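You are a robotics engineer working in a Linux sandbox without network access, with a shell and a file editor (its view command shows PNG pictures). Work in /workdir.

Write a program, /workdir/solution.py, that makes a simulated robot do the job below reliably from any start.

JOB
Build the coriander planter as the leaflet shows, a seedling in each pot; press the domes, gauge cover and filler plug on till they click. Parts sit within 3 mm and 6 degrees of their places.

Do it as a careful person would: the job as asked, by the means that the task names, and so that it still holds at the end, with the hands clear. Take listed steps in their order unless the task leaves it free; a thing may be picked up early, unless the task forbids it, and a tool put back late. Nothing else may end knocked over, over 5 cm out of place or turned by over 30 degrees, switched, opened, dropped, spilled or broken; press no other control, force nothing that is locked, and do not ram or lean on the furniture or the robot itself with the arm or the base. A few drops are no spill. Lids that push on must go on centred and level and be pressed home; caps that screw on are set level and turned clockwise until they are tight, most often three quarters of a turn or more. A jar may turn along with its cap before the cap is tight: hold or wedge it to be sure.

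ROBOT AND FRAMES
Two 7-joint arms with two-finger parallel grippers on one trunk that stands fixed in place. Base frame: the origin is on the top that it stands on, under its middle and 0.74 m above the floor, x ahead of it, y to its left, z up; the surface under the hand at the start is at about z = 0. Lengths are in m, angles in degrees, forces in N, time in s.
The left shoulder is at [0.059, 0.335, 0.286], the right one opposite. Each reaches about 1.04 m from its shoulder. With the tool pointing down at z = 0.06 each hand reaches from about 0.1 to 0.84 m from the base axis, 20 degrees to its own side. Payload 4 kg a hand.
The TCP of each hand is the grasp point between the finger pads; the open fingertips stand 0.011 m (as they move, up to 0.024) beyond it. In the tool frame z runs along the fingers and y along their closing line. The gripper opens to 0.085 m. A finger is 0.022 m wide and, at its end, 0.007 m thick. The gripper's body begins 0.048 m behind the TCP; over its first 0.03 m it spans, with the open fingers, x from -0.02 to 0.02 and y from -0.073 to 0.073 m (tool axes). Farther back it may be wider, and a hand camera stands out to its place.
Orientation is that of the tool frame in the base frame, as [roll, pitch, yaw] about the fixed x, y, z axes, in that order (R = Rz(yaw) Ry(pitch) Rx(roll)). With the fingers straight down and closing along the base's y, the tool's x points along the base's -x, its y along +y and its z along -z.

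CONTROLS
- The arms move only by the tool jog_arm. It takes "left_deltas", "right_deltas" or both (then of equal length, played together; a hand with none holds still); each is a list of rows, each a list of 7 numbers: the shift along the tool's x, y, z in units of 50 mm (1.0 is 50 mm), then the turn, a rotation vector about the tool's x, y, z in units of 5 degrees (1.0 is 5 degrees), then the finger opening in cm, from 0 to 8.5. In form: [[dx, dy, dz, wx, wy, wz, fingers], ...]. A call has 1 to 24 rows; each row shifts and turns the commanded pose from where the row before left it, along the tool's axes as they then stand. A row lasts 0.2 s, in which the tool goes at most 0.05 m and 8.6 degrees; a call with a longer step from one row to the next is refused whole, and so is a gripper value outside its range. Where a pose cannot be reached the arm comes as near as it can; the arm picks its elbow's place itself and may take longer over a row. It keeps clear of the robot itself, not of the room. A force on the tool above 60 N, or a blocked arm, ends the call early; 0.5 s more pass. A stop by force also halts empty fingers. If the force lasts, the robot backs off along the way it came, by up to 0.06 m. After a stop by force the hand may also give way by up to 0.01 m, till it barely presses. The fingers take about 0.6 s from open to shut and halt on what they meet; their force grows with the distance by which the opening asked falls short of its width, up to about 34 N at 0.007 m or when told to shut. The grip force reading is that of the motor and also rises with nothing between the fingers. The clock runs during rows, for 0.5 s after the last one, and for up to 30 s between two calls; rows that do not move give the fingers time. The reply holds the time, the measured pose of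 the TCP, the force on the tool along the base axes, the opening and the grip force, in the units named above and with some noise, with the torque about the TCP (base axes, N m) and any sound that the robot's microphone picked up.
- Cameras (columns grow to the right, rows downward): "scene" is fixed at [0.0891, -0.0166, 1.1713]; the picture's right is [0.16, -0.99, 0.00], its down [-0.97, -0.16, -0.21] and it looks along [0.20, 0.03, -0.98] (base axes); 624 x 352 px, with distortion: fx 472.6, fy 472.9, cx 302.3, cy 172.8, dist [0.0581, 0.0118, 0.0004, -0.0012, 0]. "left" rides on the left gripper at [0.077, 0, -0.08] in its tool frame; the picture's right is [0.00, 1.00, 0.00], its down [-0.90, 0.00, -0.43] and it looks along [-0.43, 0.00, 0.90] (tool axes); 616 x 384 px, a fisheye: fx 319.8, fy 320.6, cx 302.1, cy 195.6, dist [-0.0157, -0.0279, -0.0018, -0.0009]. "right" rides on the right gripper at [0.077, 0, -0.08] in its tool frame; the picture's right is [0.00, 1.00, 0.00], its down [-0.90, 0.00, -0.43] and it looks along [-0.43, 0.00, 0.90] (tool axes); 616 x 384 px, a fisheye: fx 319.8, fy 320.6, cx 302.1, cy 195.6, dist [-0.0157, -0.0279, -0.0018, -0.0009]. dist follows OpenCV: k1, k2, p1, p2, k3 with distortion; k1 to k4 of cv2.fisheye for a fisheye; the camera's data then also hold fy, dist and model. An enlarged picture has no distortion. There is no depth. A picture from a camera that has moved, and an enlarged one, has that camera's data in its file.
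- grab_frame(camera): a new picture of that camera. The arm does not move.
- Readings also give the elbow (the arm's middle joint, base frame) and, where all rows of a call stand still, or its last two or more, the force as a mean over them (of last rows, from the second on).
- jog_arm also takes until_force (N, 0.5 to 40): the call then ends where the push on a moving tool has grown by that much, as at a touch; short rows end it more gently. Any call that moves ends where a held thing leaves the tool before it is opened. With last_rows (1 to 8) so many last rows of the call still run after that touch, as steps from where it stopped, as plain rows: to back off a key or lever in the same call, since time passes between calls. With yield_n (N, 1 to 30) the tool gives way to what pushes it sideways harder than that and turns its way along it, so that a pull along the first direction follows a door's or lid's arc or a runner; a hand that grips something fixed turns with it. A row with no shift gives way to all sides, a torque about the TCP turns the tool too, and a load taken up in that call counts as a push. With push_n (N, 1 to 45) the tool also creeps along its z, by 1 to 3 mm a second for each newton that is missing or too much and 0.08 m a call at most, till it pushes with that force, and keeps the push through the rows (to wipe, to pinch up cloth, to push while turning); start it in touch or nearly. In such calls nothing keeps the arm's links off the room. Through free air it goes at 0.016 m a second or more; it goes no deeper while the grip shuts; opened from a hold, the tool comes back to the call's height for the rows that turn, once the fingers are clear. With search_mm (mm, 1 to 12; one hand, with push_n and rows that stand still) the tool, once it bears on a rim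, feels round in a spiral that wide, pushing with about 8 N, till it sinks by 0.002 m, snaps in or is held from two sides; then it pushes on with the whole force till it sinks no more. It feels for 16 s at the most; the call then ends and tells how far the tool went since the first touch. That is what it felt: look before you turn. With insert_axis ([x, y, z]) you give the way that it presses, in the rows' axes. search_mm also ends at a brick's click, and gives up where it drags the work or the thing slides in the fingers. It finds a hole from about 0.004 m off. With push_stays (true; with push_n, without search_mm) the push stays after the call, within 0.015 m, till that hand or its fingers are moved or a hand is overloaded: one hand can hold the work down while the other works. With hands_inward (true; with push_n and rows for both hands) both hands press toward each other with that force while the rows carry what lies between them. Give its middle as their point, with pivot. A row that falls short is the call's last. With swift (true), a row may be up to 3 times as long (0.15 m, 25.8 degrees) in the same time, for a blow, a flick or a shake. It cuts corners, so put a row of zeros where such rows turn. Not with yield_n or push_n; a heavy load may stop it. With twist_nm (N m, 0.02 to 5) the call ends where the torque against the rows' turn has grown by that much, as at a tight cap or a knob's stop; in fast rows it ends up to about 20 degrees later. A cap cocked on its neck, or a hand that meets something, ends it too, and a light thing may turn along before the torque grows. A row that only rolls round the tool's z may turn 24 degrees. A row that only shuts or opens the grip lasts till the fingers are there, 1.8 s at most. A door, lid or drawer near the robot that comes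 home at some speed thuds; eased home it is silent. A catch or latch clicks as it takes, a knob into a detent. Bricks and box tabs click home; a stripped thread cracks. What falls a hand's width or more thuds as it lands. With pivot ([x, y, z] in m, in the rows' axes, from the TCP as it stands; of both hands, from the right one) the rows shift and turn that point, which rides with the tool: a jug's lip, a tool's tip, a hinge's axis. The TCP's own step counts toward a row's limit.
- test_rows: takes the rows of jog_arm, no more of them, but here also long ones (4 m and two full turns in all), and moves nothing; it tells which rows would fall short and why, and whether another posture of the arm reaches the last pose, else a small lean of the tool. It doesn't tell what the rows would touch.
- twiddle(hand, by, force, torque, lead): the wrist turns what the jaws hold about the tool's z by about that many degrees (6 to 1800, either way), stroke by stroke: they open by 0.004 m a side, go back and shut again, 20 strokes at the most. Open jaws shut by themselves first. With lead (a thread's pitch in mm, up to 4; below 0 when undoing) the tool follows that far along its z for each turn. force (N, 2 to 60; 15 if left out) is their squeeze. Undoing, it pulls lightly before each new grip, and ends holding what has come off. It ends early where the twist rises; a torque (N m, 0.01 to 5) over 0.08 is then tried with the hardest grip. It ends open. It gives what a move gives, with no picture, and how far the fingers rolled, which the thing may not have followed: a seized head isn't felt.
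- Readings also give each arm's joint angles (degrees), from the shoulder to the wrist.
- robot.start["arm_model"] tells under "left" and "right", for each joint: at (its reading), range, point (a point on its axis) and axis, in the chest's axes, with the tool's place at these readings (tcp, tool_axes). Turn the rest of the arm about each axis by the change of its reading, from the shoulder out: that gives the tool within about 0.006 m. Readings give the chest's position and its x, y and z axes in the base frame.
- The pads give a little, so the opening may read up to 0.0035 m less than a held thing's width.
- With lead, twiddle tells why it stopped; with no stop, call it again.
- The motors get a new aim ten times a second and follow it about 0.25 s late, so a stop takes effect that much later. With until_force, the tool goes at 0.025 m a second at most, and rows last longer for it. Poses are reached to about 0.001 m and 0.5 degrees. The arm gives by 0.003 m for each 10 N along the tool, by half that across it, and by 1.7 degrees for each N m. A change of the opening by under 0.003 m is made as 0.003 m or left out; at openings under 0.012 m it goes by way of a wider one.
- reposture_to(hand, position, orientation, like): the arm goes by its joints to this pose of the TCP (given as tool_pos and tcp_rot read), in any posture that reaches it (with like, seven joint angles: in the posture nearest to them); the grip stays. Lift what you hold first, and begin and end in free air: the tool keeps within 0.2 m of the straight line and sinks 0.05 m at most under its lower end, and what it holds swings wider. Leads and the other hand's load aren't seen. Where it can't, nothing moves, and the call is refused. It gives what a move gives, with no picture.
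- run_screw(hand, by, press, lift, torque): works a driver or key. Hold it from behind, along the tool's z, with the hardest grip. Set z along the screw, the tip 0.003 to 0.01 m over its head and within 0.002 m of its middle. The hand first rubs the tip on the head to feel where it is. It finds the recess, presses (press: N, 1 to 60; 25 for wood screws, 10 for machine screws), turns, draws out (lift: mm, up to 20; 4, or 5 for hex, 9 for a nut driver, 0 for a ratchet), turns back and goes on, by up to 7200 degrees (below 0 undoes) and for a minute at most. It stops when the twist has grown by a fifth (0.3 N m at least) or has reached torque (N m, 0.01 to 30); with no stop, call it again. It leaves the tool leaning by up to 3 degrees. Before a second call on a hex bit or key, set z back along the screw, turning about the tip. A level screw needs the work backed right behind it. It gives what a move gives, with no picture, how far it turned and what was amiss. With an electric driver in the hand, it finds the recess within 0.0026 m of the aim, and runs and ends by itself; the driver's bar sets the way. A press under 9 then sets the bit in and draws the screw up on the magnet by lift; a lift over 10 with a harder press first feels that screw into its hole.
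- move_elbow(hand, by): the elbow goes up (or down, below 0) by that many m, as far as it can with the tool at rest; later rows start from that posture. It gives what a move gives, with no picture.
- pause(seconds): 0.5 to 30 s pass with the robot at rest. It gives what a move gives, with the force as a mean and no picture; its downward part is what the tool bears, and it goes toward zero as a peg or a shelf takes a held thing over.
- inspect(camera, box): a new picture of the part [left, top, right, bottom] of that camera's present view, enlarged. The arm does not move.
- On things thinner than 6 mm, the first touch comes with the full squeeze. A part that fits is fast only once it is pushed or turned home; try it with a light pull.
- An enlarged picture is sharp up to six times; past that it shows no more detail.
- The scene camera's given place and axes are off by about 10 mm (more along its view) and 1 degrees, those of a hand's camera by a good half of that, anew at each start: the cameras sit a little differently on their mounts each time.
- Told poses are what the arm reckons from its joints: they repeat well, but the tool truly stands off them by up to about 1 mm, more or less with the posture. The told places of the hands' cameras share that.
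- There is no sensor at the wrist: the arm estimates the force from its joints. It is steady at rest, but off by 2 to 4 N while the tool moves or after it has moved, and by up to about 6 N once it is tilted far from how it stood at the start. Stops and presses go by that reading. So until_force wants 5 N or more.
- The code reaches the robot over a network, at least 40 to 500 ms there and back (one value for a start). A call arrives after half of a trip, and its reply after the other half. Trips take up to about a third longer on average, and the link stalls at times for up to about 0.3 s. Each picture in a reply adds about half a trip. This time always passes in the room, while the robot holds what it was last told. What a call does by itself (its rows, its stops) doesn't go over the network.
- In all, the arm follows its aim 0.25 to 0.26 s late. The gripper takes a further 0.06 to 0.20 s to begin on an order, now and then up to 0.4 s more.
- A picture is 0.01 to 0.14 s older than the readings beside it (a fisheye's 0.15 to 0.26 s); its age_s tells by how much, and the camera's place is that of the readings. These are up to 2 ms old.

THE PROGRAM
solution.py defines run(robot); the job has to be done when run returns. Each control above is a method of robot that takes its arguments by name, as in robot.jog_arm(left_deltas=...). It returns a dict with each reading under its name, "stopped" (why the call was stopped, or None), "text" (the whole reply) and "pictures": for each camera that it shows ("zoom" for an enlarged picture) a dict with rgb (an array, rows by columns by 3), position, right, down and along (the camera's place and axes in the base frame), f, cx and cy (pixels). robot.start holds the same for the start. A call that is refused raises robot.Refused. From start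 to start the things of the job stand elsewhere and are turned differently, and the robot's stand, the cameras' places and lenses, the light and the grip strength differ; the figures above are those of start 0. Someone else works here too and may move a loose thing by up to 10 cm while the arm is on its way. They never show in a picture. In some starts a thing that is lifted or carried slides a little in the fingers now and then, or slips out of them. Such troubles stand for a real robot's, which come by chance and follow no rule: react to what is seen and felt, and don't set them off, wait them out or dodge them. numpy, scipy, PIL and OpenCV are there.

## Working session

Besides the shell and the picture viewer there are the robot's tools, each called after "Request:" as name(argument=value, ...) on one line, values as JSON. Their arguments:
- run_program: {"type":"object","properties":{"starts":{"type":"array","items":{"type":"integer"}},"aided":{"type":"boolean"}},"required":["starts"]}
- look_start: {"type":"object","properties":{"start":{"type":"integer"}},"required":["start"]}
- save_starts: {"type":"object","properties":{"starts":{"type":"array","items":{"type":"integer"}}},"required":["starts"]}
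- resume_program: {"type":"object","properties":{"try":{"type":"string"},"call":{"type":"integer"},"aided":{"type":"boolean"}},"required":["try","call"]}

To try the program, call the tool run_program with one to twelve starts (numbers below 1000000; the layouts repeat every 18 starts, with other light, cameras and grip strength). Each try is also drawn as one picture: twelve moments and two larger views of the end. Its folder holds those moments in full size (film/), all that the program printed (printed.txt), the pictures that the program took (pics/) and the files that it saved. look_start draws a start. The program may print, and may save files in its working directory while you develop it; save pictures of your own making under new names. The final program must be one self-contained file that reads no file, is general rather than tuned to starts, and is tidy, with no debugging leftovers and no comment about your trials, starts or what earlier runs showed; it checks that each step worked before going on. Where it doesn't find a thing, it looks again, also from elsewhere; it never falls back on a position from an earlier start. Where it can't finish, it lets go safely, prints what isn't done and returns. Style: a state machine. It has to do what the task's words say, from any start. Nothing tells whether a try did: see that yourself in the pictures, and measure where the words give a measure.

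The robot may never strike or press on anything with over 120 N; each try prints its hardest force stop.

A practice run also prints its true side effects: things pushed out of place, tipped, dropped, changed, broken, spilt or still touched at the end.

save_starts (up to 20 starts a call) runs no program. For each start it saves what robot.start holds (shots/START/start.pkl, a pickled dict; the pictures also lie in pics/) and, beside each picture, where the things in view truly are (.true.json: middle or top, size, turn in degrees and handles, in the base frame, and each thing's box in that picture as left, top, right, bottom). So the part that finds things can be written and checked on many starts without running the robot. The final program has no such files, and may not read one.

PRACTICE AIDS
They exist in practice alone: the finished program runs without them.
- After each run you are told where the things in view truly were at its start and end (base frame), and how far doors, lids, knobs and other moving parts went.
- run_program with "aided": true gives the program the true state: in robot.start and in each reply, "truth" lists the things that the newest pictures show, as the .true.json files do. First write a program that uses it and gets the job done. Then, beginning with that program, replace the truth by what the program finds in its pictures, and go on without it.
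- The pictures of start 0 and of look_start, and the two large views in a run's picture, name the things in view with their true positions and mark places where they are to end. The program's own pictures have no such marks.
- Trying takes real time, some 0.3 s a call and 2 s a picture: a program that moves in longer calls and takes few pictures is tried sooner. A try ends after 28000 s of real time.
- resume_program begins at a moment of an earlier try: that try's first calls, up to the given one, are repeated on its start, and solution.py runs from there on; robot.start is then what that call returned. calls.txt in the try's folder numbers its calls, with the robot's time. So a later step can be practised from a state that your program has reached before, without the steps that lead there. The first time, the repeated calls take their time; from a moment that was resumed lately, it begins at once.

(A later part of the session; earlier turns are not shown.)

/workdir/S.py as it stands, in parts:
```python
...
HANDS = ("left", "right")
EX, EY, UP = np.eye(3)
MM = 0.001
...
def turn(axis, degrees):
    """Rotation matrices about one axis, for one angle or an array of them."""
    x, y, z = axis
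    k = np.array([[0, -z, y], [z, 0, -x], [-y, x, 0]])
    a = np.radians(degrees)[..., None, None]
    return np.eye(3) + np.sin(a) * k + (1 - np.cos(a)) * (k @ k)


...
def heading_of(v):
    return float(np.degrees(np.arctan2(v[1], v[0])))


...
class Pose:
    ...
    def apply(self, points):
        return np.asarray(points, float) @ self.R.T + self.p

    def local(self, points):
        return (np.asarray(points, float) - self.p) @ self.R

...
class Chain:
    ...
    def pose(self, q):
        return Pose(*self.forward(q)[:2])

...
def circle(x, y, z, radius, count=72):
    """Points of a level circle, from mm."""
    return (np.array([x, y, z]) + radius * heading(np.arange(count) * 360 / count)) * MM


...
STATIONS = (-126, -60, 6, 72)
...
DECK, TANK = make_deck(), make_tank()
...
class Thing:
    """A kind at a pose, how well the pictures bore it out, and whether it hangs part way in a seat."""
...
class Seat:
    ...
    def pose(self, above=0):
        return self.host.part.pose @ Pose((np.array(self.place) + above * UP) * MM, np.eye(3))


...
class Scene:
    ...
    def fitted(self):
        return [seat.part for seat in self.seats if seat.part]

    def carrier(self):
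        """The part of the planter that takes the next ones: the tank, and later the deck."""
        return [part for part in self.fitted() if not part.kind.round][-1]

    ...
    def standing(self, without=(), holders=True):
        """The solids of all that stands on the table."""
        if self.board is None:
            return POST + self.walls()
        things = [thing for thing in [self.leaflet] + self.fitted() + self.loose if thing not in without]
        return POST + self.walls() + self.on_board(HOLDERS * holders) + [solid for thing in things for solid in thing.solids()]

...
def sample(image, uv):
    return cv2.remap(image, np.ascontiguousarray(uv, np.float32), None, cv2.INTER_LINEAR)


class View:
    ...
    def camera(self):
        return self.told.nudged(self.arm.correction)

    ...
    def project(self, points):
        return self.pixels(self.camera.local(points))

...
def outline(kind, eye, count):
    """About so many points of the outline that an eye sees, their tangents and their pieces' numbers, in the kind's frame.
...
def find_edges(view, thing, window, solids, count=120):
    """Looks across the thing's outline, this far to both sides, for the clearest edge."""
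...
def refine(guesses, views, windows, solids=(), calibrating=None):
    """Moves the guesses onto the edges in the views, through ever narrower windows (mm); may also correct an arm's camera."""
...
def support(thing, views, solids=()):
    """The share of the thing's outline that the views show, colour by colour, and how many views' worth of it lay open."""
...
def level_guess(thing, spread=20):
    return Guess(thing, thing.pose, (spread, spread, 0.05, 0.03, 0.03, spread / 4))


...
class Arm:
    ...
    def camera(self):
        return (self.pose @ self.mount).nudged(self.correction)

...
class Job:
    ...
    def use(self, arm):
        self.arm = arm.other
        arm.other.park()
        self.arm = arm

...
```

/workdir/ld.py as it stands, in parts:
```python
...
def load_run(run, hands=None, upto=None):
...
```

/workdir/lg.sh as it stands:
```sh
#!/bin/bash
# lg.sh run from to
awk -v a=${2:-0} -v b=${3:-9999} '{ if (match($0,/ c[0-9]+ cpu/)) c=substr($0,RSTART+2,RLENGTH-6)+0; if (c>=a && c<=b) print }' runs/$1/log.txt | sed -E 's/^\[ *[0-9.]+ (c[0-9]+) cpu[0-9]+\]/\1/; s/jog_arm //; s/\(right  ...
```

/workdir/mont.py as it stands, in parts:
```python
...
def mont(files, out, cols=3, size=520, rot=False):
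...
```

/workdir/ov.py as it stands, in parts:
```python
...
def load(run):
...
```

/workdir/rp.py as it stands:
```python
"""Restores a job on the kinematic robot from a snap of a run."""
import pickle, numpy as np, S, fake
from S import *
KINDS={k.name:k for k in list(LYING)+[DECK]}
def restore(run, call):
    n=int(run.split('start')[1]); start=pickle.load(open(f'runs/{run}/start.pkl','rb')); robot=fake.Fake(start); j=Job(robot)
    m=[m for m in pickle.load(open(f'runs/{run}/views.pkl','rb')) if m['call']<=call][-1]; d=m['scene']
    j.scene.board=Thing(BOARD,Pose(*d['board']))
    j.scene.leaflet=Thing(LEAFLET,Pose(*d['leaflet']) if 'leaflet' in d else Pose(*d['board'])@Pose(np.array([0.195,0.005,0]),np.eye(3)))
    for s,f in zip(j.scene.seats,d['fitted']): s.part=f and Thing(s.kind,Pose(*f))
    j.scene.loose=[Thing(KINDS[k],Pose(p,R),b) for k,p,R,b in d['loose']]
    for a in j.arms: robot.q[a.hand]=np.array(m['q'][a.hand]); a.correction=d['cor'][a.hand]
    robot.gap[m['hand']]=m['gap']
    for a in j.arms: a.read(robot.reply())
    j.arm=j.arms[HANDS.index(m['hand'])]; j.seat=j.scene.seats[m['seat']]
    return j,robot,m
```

```bash
cd /workdir && for r in runs/021_*; do echo "$r leant $(grep -c leant $r/log.txt) elbow $(grep -c 'elbow off' $r/log.txt) again $(grep -c AGAIN $r/log.txt) thud $(grep -c thud $r/log.txt) refused $(grep -c REFUSED $r/log.txt) $(tail -1 $r/log.txt)"; done; grep -h leant runs/021_*/log.txt | cut -c1-260 | head; W=220 ./lg.sh 021_start70 0 215 | tail -75
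```

```text
runs/021_start56 leant 0 elbow 6 again 4 thud 0 refused 1 [1696.0 c797 cpu251] END setbacks 3
runs/021_start59 leant 0 elbow 2 again 5 thud 0 refused 0 [ 799.7 c399 cpu152] END setbacks 10
runs/021_start62 leant 0 elbow 12 again 4 thud 0 refused 5 [1645.9 c826 cpu246] END setbacks 3
runs/021_start66 leant 0 elbow 8 again 0 thud 0 refused 6 [1491.9 c724 cpu230] END setbacks 0
runs/021_start67 leant 0 elbow 7 again 0 thud 0 refused 1 [1355.3 c718 cpu214] END setbacks 0
runs/021_start68 leant 0 elbow 12 again 2 thud 0 refused 6 [1944.4 c903 cpu296] END setbacks 8
runs/021_start69 leant 0 elbow 9 again 1 thud 0 refused 1 [1270.2 c662 cpu202] END setbacks 1
runs/021_start70 leant 0 elbow 2 again 0 thud 0 refused 0 [ 390.7 c233 cpu96] END setbacks 10
runs/021_start71 leant 0 elbow 13 again 0 thud 0 refused 3 [1731.7 c871 cpu296] END setbacks 8
runs/021_start75 leant 0 elbow 9 again 0 thud 0 refused 0 [1510.0 c742 cpu212] END setbacks 0
runs/021_start82 leant 0 elbow 4 again 3 thud 0 refused 0 [ 679.0 c344 cpu128] END setbacks 10
c101 check wick [0.7, 0.2, -0.4] tilt 0.4 b0.56/0.8 ok
c101 CHOOSE right 
c102 APPROACH left wick@[205, -345, 30] ax[-0.0, -0.0, 1.0] b0.86
c107 GRASP left wick@[207, -345, 30] ax[0.0, 0.0, 1.0] b0.88
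c109 reposture_to {'hand': 'left'} [206.7, -344.5, 126.7] F [0.1, -0.9, 1.5] gap 0.0853 
c111 aim wick@[207, -344, 30] ax[0.0, 0.0, 1.0] b0.88 shift [-0.0, 0.3, -0.2] all 0.92 close 0.93/1.2
c114 {'until_force': 9} [206.8, -344.3, 57.0] F [-1.6, -1.6, 1.8] gap 0.0281 
c115 shut 12.0 43.7
c116 held wick@[207, -344, 30] ax[0.0, 0.0, 1.0] b0.88 gap 12.0 w 12.0 open 28.0 cost 0.2 tilt 0 slant 0 foot [0.0, 0.0, 45.5] ax [ 0. -0. -1.]
c116 CARRY left 
c118 reposture_to {'hand': 'left'} [289.4, -56.2, 249.6] F [-0.1, -2.8, 0.6] gap 0.012 
c120 seat [291.0, -57.3, 18.0] yaw -89.71 b0.62
c121 in hand foot [-0.2, 0.2, 46.0] ax [ 0.02 -0. -1. ] b0.93 
c122 {'until_force': 8} [290.2, -56.4, 86.4] F [0.2, -2.4, 0.6] gap 0.012 
c122 INSERT left 
c123 seat [291.1, -57.0, 18.1] yaw -89.73 b0.70
c123 in hand foot [-0.5, -0.3, 46.1] ax [ 0.029 0.003 -1. ] b0.90 55 28 17 20 28
c124 {'until_force': 7} [291.6, -57.0, 79.2] F [0.1, -1.3, 1.2] gap 0.012 
c125 {'until_force': 6} [290.5, -56.1, 64.1] F [-2.5, -1.8, 2.7] gap 0.012 stopped in row 13 : touch
c125 let go [291.1, -57.0, 18.0] rel seat [-0.0, 0.0, -0.1] 
c126 {} [291.2, -56.1, 64.0] F [-1.3, 1.0, 0.6] gap 0.0237 
c127 {} [289.4, -54.4, 133.9] F [-0.4, -0.8, -0.3] gap 0.0237 
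c127 VERIFY left 
c128 check wick [0.6, 0.1, -0.5] tilt 0.3 b0.57/0.8 ok
c128 CHOOSE left 
c128 APPROACH left deck@[455, 16, 28] ax[-0.0, 0.0, 1.0] b0.94
c136 GRASP left deck@[455, 15, 28] ax[-0.0, 0.0, 1.0] b0.94
c137 elbow off [19.2, 24.6, -3.7] room 173.2 [28.3, 42.3, -12.2, 81.2, 9.3, 57.7, 47.1]
c138 aim deck@[456, 15, 28] ax[0.0, 0.0, 1.0] b0.94 shift [0.1, 0.3, 0.2] all 0.64 close 0.73/0.7
c141 {'until_force': 9} [500.9, 15.8, 51.0] F [-1.0, -2.4, 2.3] gap 0.0265 
c142 shut 9.9 44.1
c143 held deck@[456, 15, 28] ax[0.0, 0.0, 1.0] b0.94 gap 9.9 w 10.0 open 26.0 cost 0.0 tilt 0 slant 0 foot [0.0, 45.0, 38.5] ax [-0. -0. -1.]
c143 CARRY left 
c146 in hand foot [0.7, 44.7, 39.2] ax [-0.002 0.001 -1. ] b0.68 
c147 {'until_force': 8} [245.3, 68.3, 132.6] F [-1.1, 0.9, 0.1] gap 0.0099 
c147 INSERT left 
c148 seat [290.1, 68.6, 74.1] yaw 90.33 b0.00
c148 in hand foot [0.7, 44.8, 38.8] ax [ 0. -0. -1.] b0.59 63 54 26 27 20
c149 {'until_force': 7} [245.5, 67.7, 123.8] F [-1.3, -0.8, -1.4] gap 0.0099 
c150 {'until_force': 6} [245.6, 67.4, 116.8] F [0.3, -0.9, 0.1] gap 0.0099 stopped in row 8 : touch
c151 {'push_n': 12, 'search_mm': 4} [249.1, 66.6, 89.8] F [1.3, 1.8, 2.2] gap 0.0099 the left tool went since the first touch: [0.0034, -0.0009, -0.0243] | stopped in row 5 : it sank and bears again, or is held from two 
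c151 let go [293.4, 64.1, 50.5] rel seat [-4.5, -3.3, -23.6] 
c152 {} [248.9, 66.5, 89.9] F [0.6, -0.3, 0.7] gap 0.0213 
c153 {} [249.8, 77.2, 158.0] F [-0.2, -0.4, -1.3] gap 0.0213 
c153 VERIFY left 
c154 check deck [-0.7, 0.2, -0.0] tilt 0.6 b0.15/0.5 BAD
c158 check deck [-1.2, 0.1, 0.1] tilt 0.3 b0.14/1.7 BAD
c158 SETBACK verify the deck is not home
c158 RECOVER left 
c160 CHOOSE left 
c160 APPROACH left deck@[290, 69, 90] ax[0.0, 0.0, 1.0] b1.00
c168 SETBACK approach the deck is not seen clearly
c168 RECOVER left 
c168 CHOOSE left 
c168 APPROACH left deck@[290, 69, 90] ax[0.0, 0.0, 1.0] b1.00
c176 SETBACK approach the deck is not seen clearly
c176 RECOVER left 
c176 CHOOSE left 
c176 APPROACH left deck@[290, 69, 90] ax[0.0, 0.0, 1.0] b1.00
c184 SETBACK approach the deck is not seen clearly
c184 RECOVER left 
c184 CHOOSE left 
c184 APPROACH left deck@[290, 69, 90] ax[0.0, 0.0, 1.0] b1.00
c192 SETBACK approach the deck is not seen clearly
c192 RECOVER left 
c192 CHOOSE left 
c192 APPROACH left deck@[290, 69, 90] ax[0.0, 0.0, 1.0] b1.00
c200 SETBACK approach the deck is not seen clearly
c200 RECOVER left 
c200 CHOOSE left 
c200 APPROACH left deck@[290, 69, 90] ax[0.0, 0.0, 1.0] b1.00
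c208 SETBACK approach the deck is not seen clearly
c208 RECOVER left 
c208 CHOOSE left 
c208 APPROACH left deck@[290, 69, 90] ax[0.0, 0.0, 1.0] b1.00
```

View /workdir/runs/021_start70/film.png

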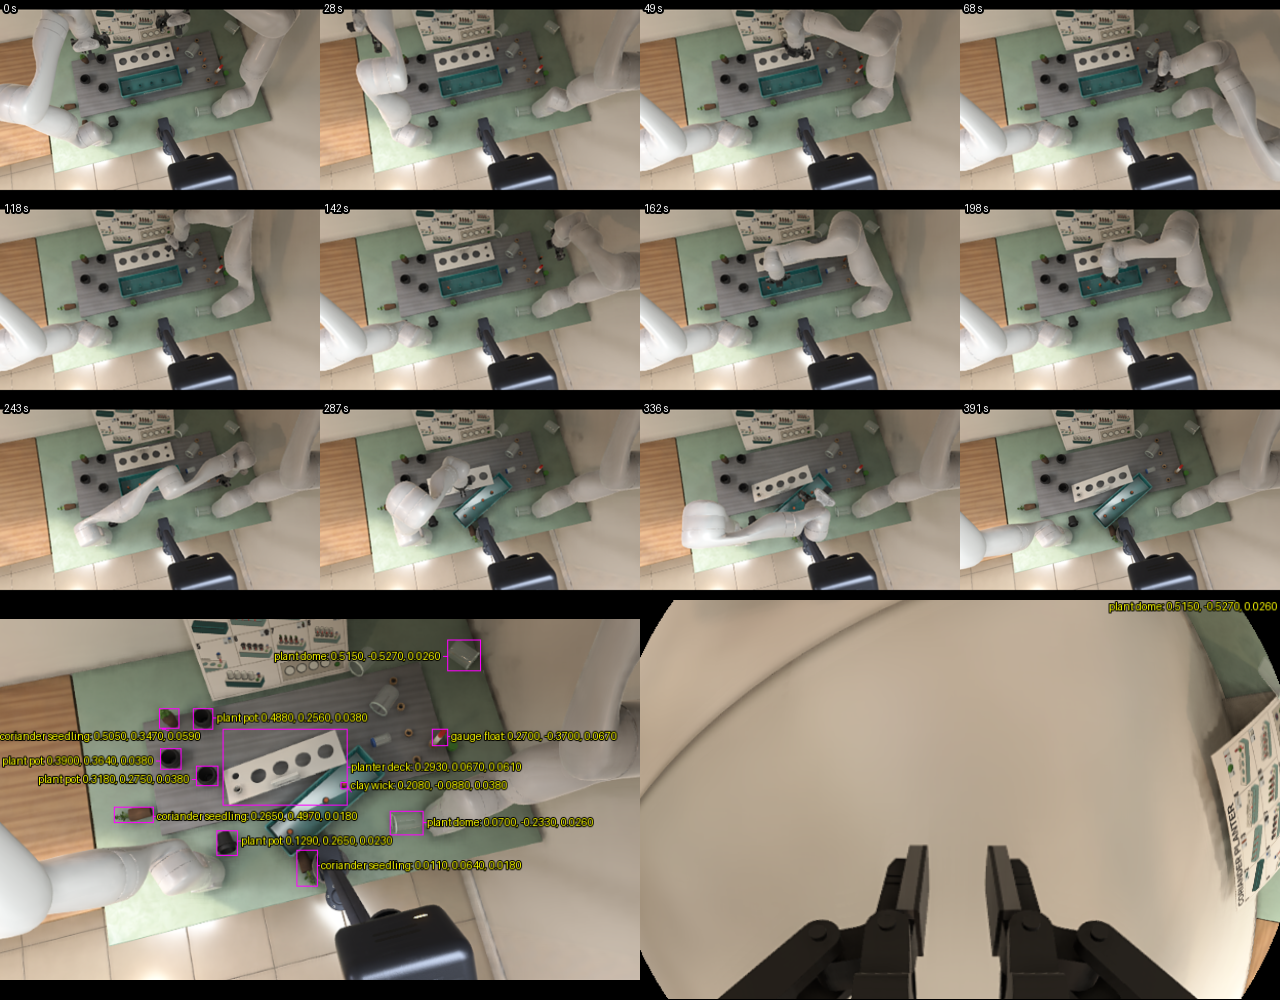

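```bash
cd /workdir && export OMP_NUM_THREADS=1 && cat > t40.py <<'E'
from ld import *
from rp import restore
import sys
run,a,b=sys.argv[1],int(sys.argv[2]),int(sys.argv[3])
job,arms,views=load_run(run)
V=[v for v in views if a<=v.meta['call']<=b]; print([v.meta['call'] for v in V])
j,robot,m=restore(run,V[0].meta['call']); sc=j.scene
for h in HANDS: arms[h].correction=m['scene']['cor'][h]
thing=sc.carrier(); solids=sc.standing(sc.fitted())
ways = [Pose(np.zeros(3), np.eye(3))] + [Pose(2 * about * MM * EX, turn(UP, 180)) for about in (0, np.mean(STATIONS))]
ims=[]
for way in ways:
    f=refine([level_guess(Thing(thing.kind, thing.pose @ way))], V, (20, 12, 7, 4, 2, 1.5), solids)[0]
    print(f.pose.p.round(4),heading_of(f.pose.R[:,0]),support(f,V,solids))
    for v in V:
        e=find_edges(v,f,3*MM,solids)
        im=np.clip(v.image[:,:,::-1]-10,0,255).astype(np.uint8).copy()
        hit=(np.abs(e.offset) < max(0.7 * MM * e.scale, 1.2)) * np.clip(e.strength / 0.03 - 0.5, 0, 1)* np.where(np.isnan(e.colour), 1, np.clip(0.25 + e.colour * 4, 0, 1))
        for (u,w),h in zip(v.project(f.pose.apply(e.points)),hit): cv2.circle(im,(int(u),int(w)),3,(0,int(255*h),int(255*(1-h))),-1)
        ims.append(im)
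mont(ims,'tmp/a.jpg',3 if len(V)!=2 else 2,600)
E
timeout 200 python3 t40.py 021_start70 129 132; W=200 ./lg.sh 021_start59 0 400 | grep -n "APPROACH.*deck" 
```

```text
[130, 132]
[0.2904 0.0183 0.0121] -89.67653186459101 (np.float64(0.41768105139718925), 2.36)
[0.2904 0.014  0.0121] 90.32369295165643 (np.float64(0.29329483428373954), 2.41)
[0.2901 0.0686 0.0121] 90.33194258073708 (np.float64(0.4432644676200477), 2.29)
195:c249 APPROACH right deck@[456, 16, 28] ax[-0.0, 0.0, 1.0] b0.92
```

View /workdir/tmp/a.jpg

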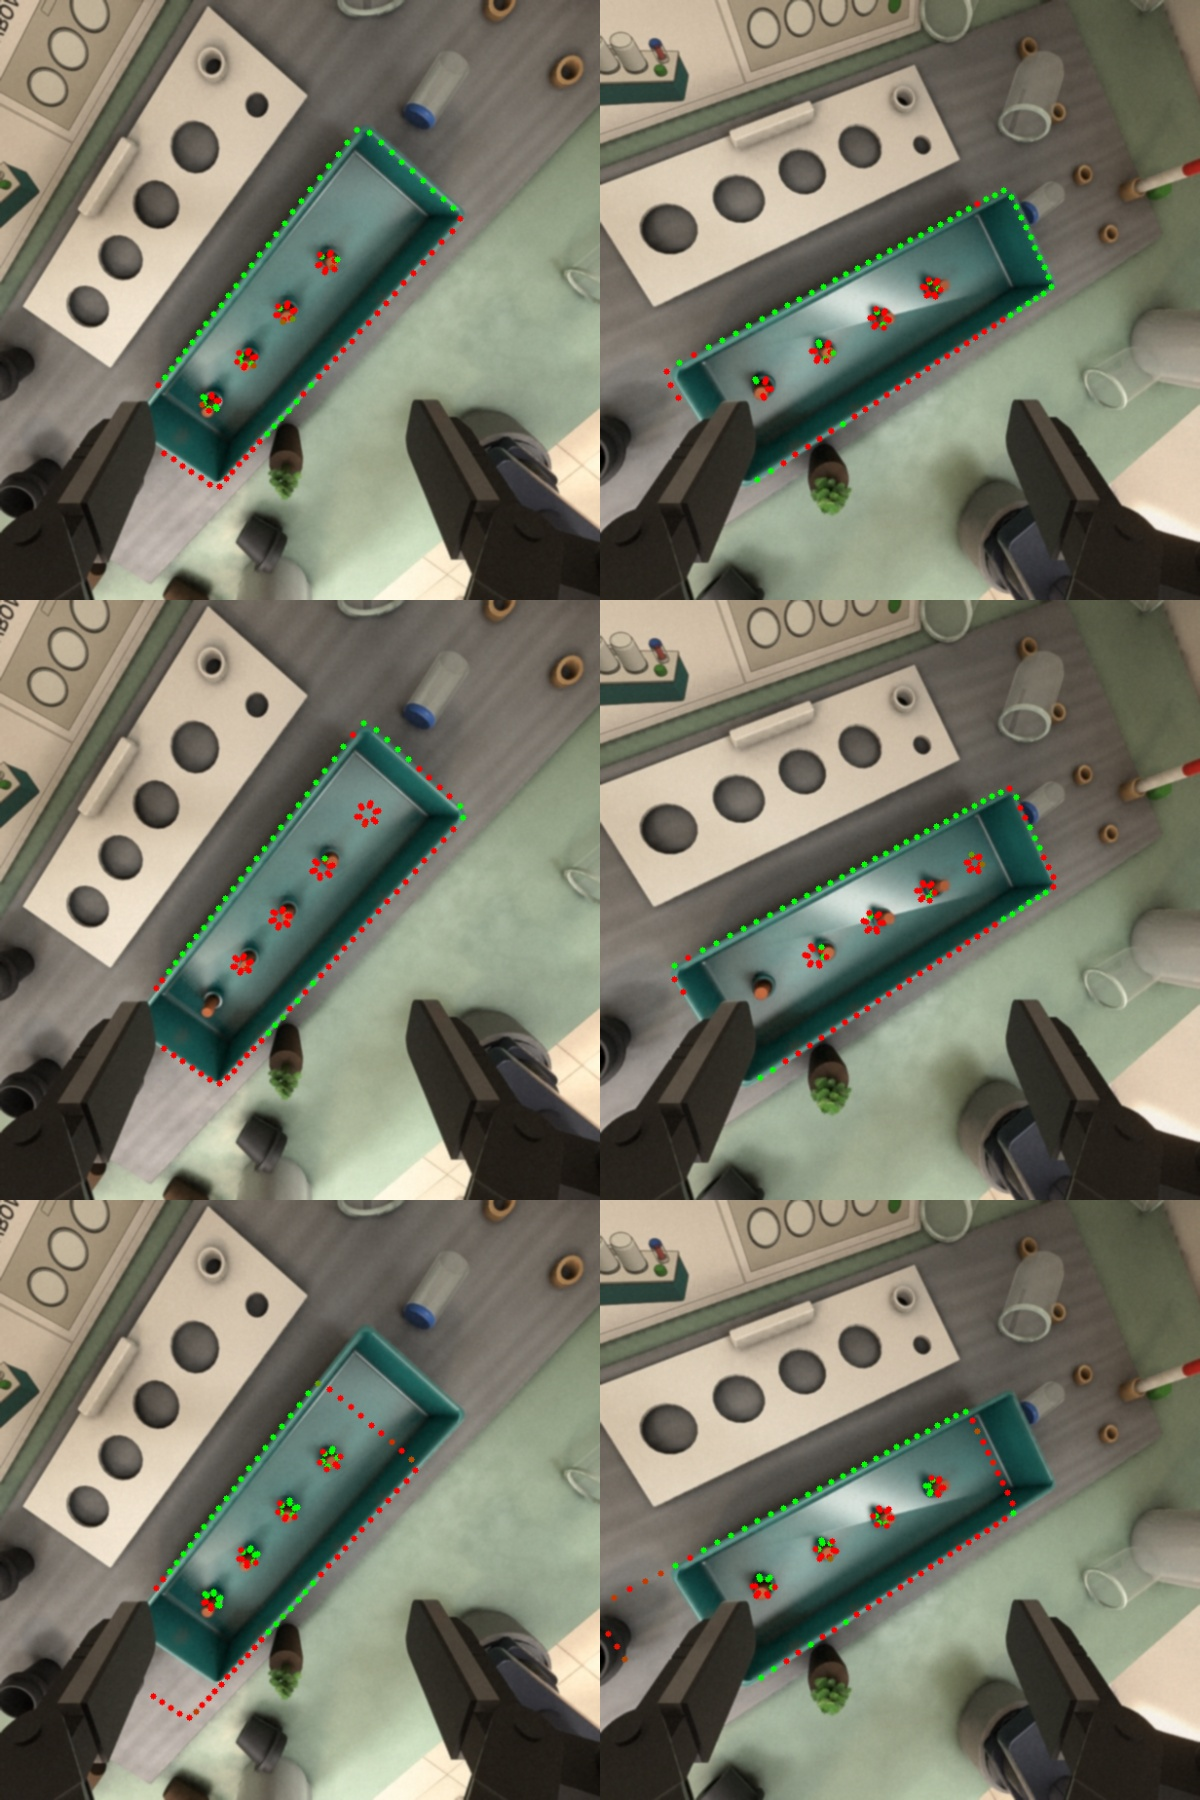

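```bash
cd /workdir && export OMP_NUM_THREADS=1 && cat > t41.py <<'E'
from ld import *
from rp import restore
import sys
run,a,b=sys.argv[1],int(sys.argv[2]),int(sys.argv[3])
job,arms,views=load_run(run)
V=[v for v in views if a<=v.meta['call']<=b]; print([v.meta['call'] for v in V])
j,robot,m=restore(run,V[0].meta['call']); sc=j.scene
for h in HANDS: arms[h].correction=m['scene']['cor'][h]
f=sc.carrier(); print(f.pose.p, heading_of(f.pose.R[:,0]))
ims=[]
for v in V:
    im=cv2.resize(v.rgb[:,:,::-1],None,fx=5,fy=5,interpolation=cv2.INTER_CUBIC); im=np.clip(im*1.5,0,255).astype(np.uint8)
    P=f.pose.apply(outline(TANK,f.pose.local(v.camera.p),400)[0])
    for u,w in v.project(P): cv2.circle(im,(int(u*5+2),int(w*5+2)),1,(0,0,255),-1)
    for c in [(170,55,66),(170,-55,66),(-170,55,66),(-170,-55,66)]:
        u,w=(v.project(f.pose.apply(np.array(c)*MM))*5).astype(int)
        ims.append(np.pad(im,((200,200),(200,200),(0,0)))[max(w,0):max(w,0)+400,max(u,0):max(u,0)+400])
mont([i for i in ims if i.shape[:2]==(400,400)],'tmp/a.jpg',4,450)
E
timeout 200 python3 t41.py 021_start70 129 132
```

```text
[130, 132]
[0.29077216 0.01499201 0.01210183] -89.73277146872105
```

View /workdir/tmp/a.jpg

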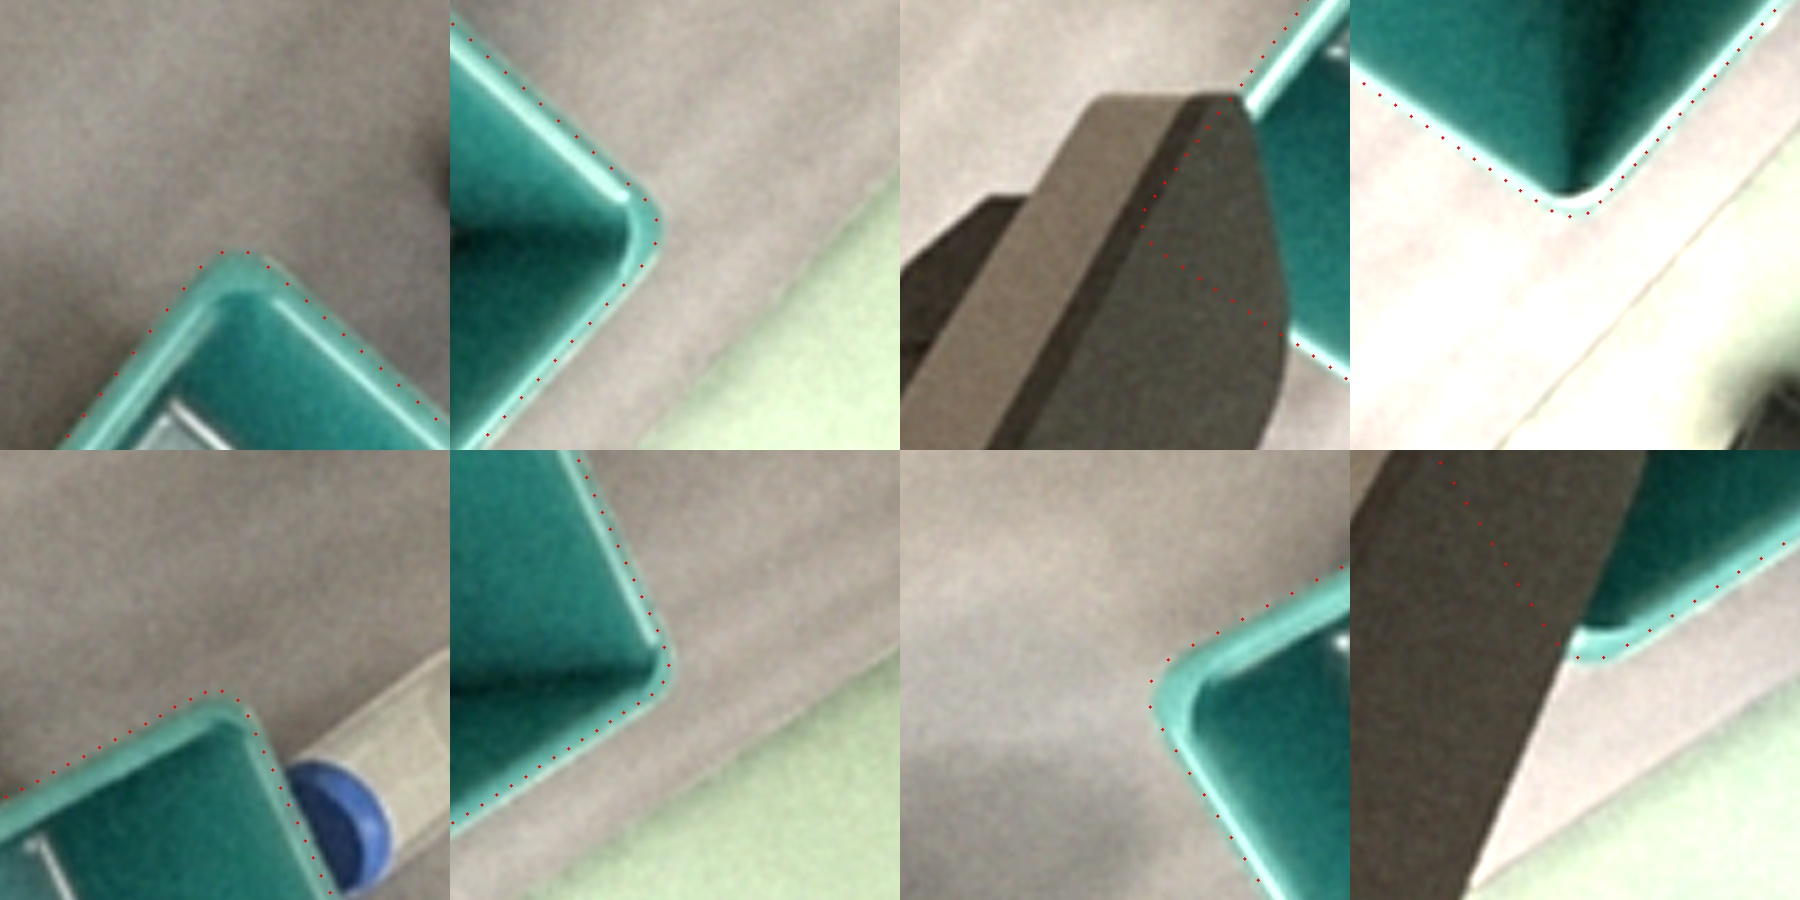

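```bash
cd /workdir && export OMP_NUM_THREADS=1 && cat > t42.py <<'E'
from ld import *
from rp import restore
import sys
# profile of brightness and teal across the rim at z=66.7, averaged per side and view
import matplotlib; matplotlib.use('Agg')
E
cat > t42.py <<'E'
from ld import *
from rp import restore
import sys
ims=[]
for run in sys.argv[1:]:
    job,arms,views=load_run(run,upto=30)
    d=pickle.load(open(sorted(glob.glob(f'runs/{run}/scene*.pkl'))[0],'rb'))
    for h in HANDS: arms[h].correction=d['cor'][h]
    T=Pose(*d['fitted'][0])
    V=[v for v in views if v.meta['state']=='INSERT'][:2]+views[2:4]
    for v in V:
        t=Pose(*v.meta['scene']['fitted'][0]) if v.meta['scene'] else T
        X,Y=np.meshgrid(np.arange(-180,180,0.25),np.arange(-65,65,0.25))
        P=t.apply(np.dstack([X,Y,0*X+66.7])*MM); im=sample(v.rgb[:,:,::-1].copy(),v.project(P))
        im=np.clip(im*1.3,0,255).astype(np.uint8)
        for x,y in ((169.7,54.7),(165,50)):
            for u in np.arange(-x,x,4):
                for s in (1,-1): cv2.circle(im,(int((u+180)*4),int((s*y+65)*4)),1,(0,0,255),-1)
            for w in np.arange(-y,y,4):
                for s in (1,-1): cv2.circle(im,(int((s*x+180)*4),int((w+65)*4)),1,(0,0,255),-1)
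        ims.append(im)
cv2.imwrite('tmp/a.jpg',np.vstack(ims[:4]))
E
timeout 200 python3 t42.py 021_start70
```

```text
(no output)
```

View /workdir/tmp/a.jpg

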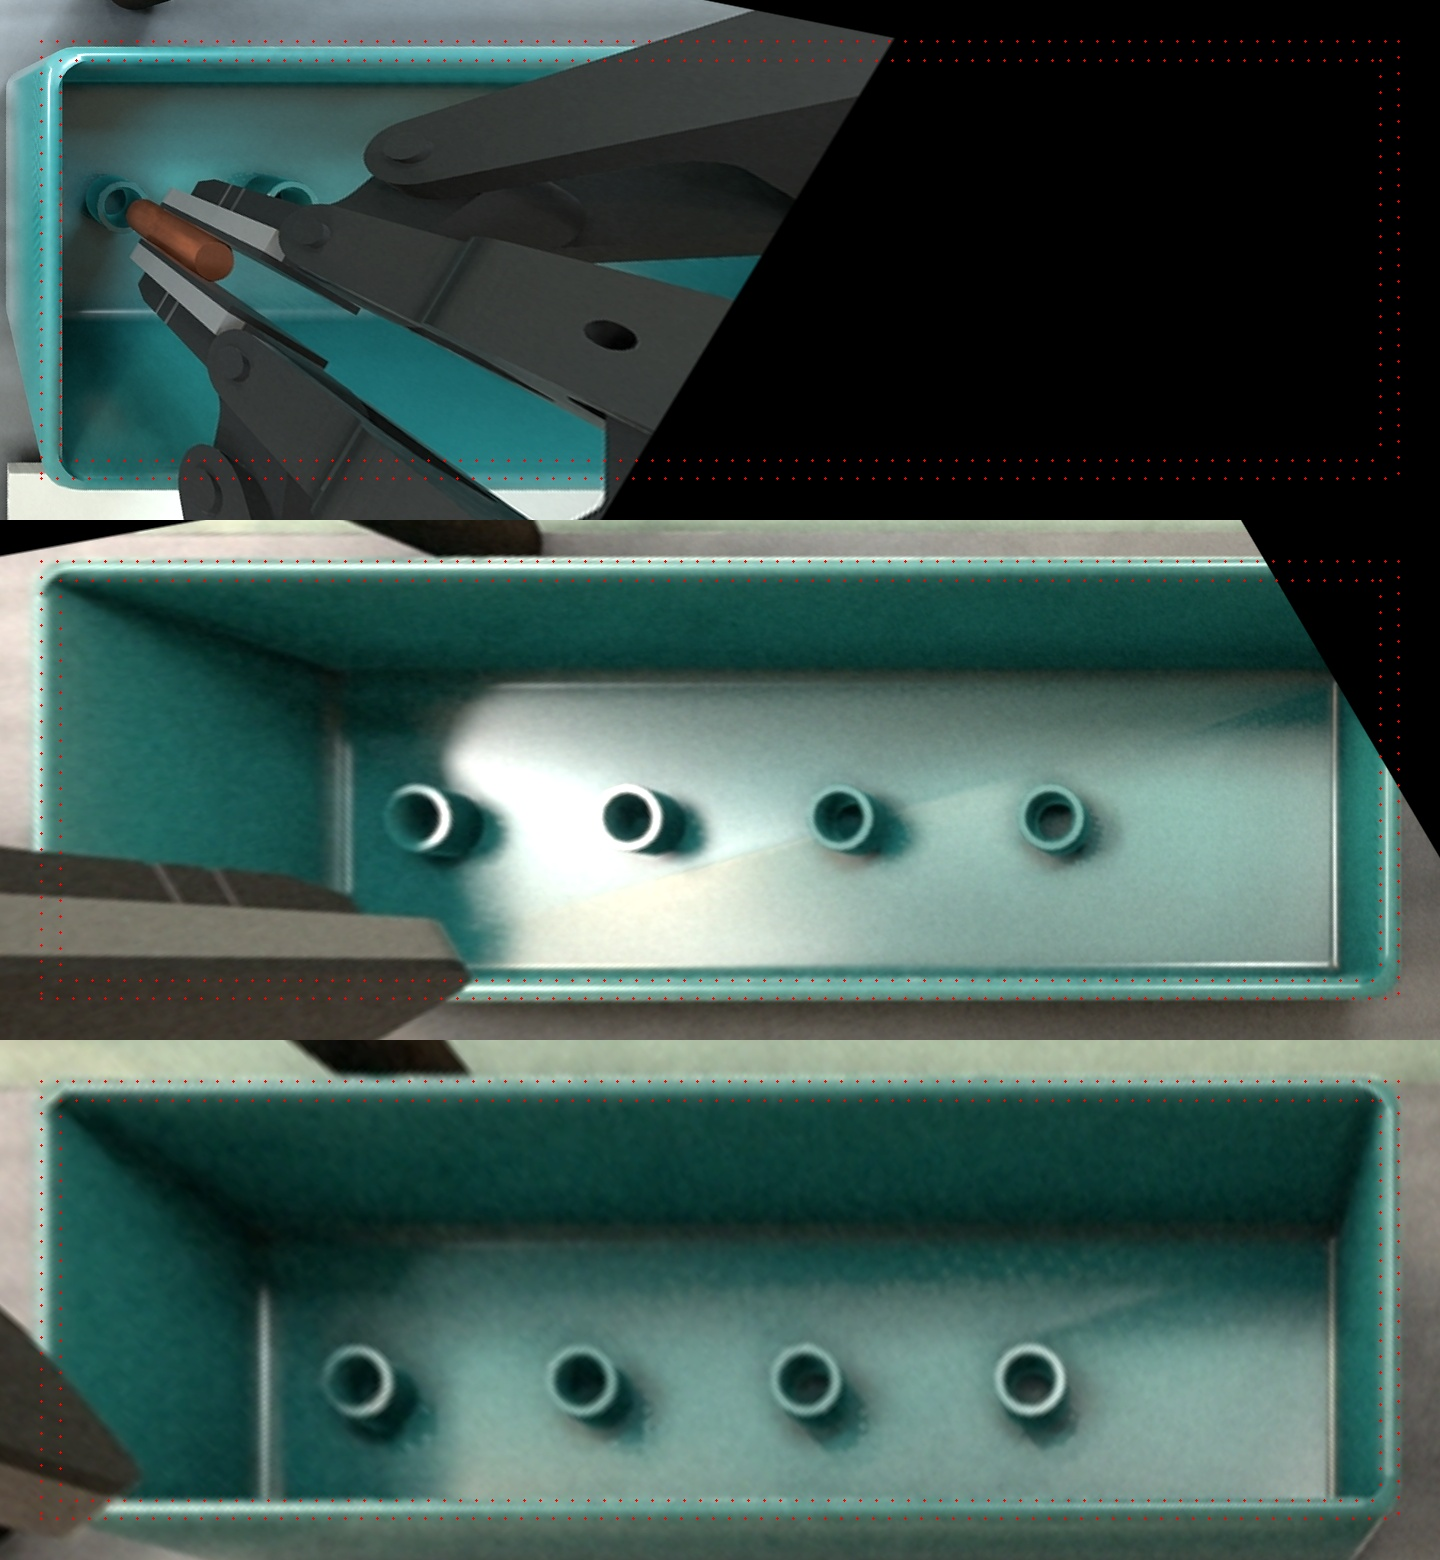

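```bash
cd /workdir && W=230 ./lg.sh 021_start82 0 40 | head -40; W=230 ./lg.sh 021_start82 270 400 | head -80
```

```text
c0 SURVEY left 
c14 elbow off [-176.9, -21.1, -5.6] room 300.0 [58.1, -35.8, -9.7, 127.5, 19.9, 90.7, -96.3]
c30 SETBACK survey the deck is not seen clearly
c30 RECOVER right 
c32 SURVEY right 
c270 in hand foot [-20.2, 0.7, 12.9] ax [ 1. -0.001 0.021] b0.88 
c271 {'until_force': 7} [389.5, -236.4, 47.5] F [-0.4, 1.6, 2.3] gap 0.0283 
c272 {'until_force': 5} [389.5, -236.8, 38.3] F [-0.1, -0.3, 2.6] gap 0.0283 stopped in row 12 : touch
c272 let go [392.3, -217.0, 25.1] rel seat [-3.0, 176.1, -50.9] 
c274 CHOOSE right 
c274 APPROACH right filler plug@[390, -229, 27] ax[-0.17, -0.98, 0.0] b1.00
c278 GRASP right filler plug@[391, -232, 24] ax[0.0, 0.0, 1.0] b0.67
c280 aim filler plug@[390, -231, 24] ax[0.0, -0.0, 1.0] b0.67 shift [-1.0, 0.3, 0.0] all 0.53 close 0.42/0.7
c283 {'until_force': 9} [387.5, -227.3, 43.7] F [0.2, 2.6, 2.1] gap 0.0451 
c284 shut 31.9 33.0
c285 held filler plug@[390, -231, 24] ax[0.0, -0.0, 1.0] b0.67 gap 31.9 w 29.4 open 45.4 cost 4.0 tilt 20 slant 20 foot [-6.8, -0.0, 31.6] ax [ 0.342 -0. -0.94 ]
c285 RESET right 
c287 in hand foot [-6.3, -0.0, 31.7] ax [ 0.34 0. -0.94] b0.39 39 38 30 8 15
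c288 {'until_force': 7} [387.6, -204.2, 52.5] F [0.5, -0.3, 1.8] gap 0.0319 
c289 {'until_force': 5} [387.8, -204.8, 43.5] F [0.5, 0.9, 2.7] gap 0.0319 stopped in row 12 : touch
c289 let go [390.2, -208.9, 11.6] rel seat [-11.1, 174.0, -64.4] 
c291 CHOOSE right 
c292 APPROACH left filler plug@[390, -209, 24] ax[0.0, -0.0, 1.0] b1.00
c296 GRASP left filler plug@[391, -210, 24] ax[-0.0, -0.0, 1.0] b0.51
c298 aim filler plug@[391, -210, 24] ax[-0.0, 0.0, 1.0] b0.51 shift [0.1, -0.1, 0.0] all 0.49 close 0.48/0.7
c301 {'until_force': 9} [391.7, -209.5, 47.6] F [1.2, 0.1, 0.3] gap 0.0459 
c302 shut 30.0 33.0
c303 held filler plug@[391, -210, 24] ax[-0.0, 0.0, 1.0] b0.51 gap 30.0 w 29.4 open 45.4 cost 0.0 tilt 0 slant 0 foot [0.0, 0.0, 35.8] ax [ 0. 0. -1.]
c303 CARRY left 
c305 seat [215.6, -220.8, 75.9] yaw -90.11 b0.74
c306 in hand foot [1.7, 0.2, 35.6] ax [-0.011 -0. -1. ] b0.56 56 37 45 44 18
c307 {'until_force': 8} [216.4, -219.2, 133.0] F [0.7, 0.2, 0.9] gap 0.03 
c307 INSERT left 
c308 seat [215.4, -221.5, 76.0] yaw -90.09 b0.57
c308 in hand foot [2.0, 0.4, 36.0] ax [-0.022 -0.001 -1. ] b0.57 53 40 41 9 19
c309 {'until_force': 7} [216.2, -221.5, 125.4] F [0.8, 0.5, -0.1] gap 0.03 
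c310 {'until_force': 6} [216.7, -220.2, 119.5] F [1.3, 0.1, 1.6] gap 0.03 stopped in row 7 : touch
c310 PRESS left 
c311 {'push_n': 28} [216.6, -220.9, 118.2] F [-1.2, 8.5, 28.0] gap 0.0297 
c312 {} [216.6, -220.9, 118.3] F [0.9, 4.9, 17.1] gap 0.0297 
c313 {} [216.6, -221.0, 118.3] F [1.2, 2.8, 10.6] gap 0.0297 
c314 {} [216.6, -221.1, 118.3] F [1.5, 1.5, 7.3] gap 0.0297 
c315 {'push_n': 40} [216.1, -222.3, 110.3] F [-3.5, 11.7, 40.3] gap 0.0297 
c316 {} [215.9, -221.8, 110.3] F [-2.1, 6.4, 21.7] gap 0.0291 
c317 {} [215.9, -221.8, 110.4] F [-1.1, 2.8, 12.1] gap 0.0291 
c318 {} [216.0, -221.8, 110.4] F [-0.8, 0.9, 6.9] gap 0.0291 
c318 AGAIN does not click -1.6
c319 {} [217.0, -220.5, 127.9] F [1.6, -0.3, -0.8] gap 0.0291 
c319 INSERT left 
c320 {'until_force': 7} [215.5, -221.0, 131.6] F [1.1, 0.8, -1.6] gap 0.0291 
c321 seat [215.7, -222.6, 76.0] yaw -90.03 b0.59
c321 in hand foot [1.8, 0.3, 24.1] ax [-0.013 -0.001 -1. ] b0.60 4 15 11 7 5
c322 {'until_force': 7} [217.4, -221.5, 113.8] F [1.1, 1.4, -0.2] gap 0.0291 
c323 {'until_force': 6} [217.2, -221.7, 111.0] F [-0.1, 1.4, -0.3] gap 0.0291 stopped in row 5 : touch
c324 {'push_n': 12, 'search_mm': 4} [213.4, -219.6, 111.3] F [0.8, -0.1, -0.2] gap 0.0291 the left tool went since the first touch: [-0.004, 0.0018, 0.0004] | stopped in row 5 : it sank and bears again, or is held from two sides
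c324 AGAIN does not go in 11.2
c325 {} [213.0, -219.8, 120.1] F [0.1, 0.2, -0.3] gap 0.0291 
c325 INSERT left 
c326 seat [213.9, -222.1, 76.0] yaw -90.32 b0.68
c326 in hand foot [1.4, 0.4, 23.7] ax [-0.011 -0.001 -1. ] b0.50 50 22 13 10 9
c327 {'until_force': 7} [214.8, -221.3, 112.9] F [1.0, -0.1, 0.3] gap 0.0291 
c328 {'until_force': 6} [215.0, -221.4, 110.7] F [1.1, 0.5, 0.1] gap 0.0291 stopped in row 5 : touch
c329 {'push_n': 12, 'search_mm': 4} [211.7, -220.0, 110.6] F [0.9, -7.5, 6.9] gap 0.0283 the left tool went since the first touch: [-0.0032, 0.0016, 0.0001]
c330 {} [211.7, -219.8, 110.9] F [1.1, -8.4, 5.5] gap 0.0283 
c331 {} [211.7, -219.6, 111.0] F [1.2, -9.0, 3.3] gap 0.0283 
c331 AGAIN does not go in 11.4
c331 SETBACK insert the filler plug does not go in
c331 RECOVER left 
c332 RESET left 
c332 SETBACK reset the left arm finds no clear way
c332 RECOVER left 
c333 RESET left 
c333 SETBACK reset the left arm finds no clear way
c333 RECOVER left 
c334 RESET left 
c334 SETBACK reset the left arm finds no clear way
c334 RECOVER left 
c335 RESET left 
c335 SETBACK reset the left arm finds no clear way
c335 RECOVER left 
c336 RESET left 
c336 SETBACK reset the left arm finds no clear way
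c336 RECOVER left 
c337 RESET left 
c337 SETBACK reset the left arm finds no clear way
```

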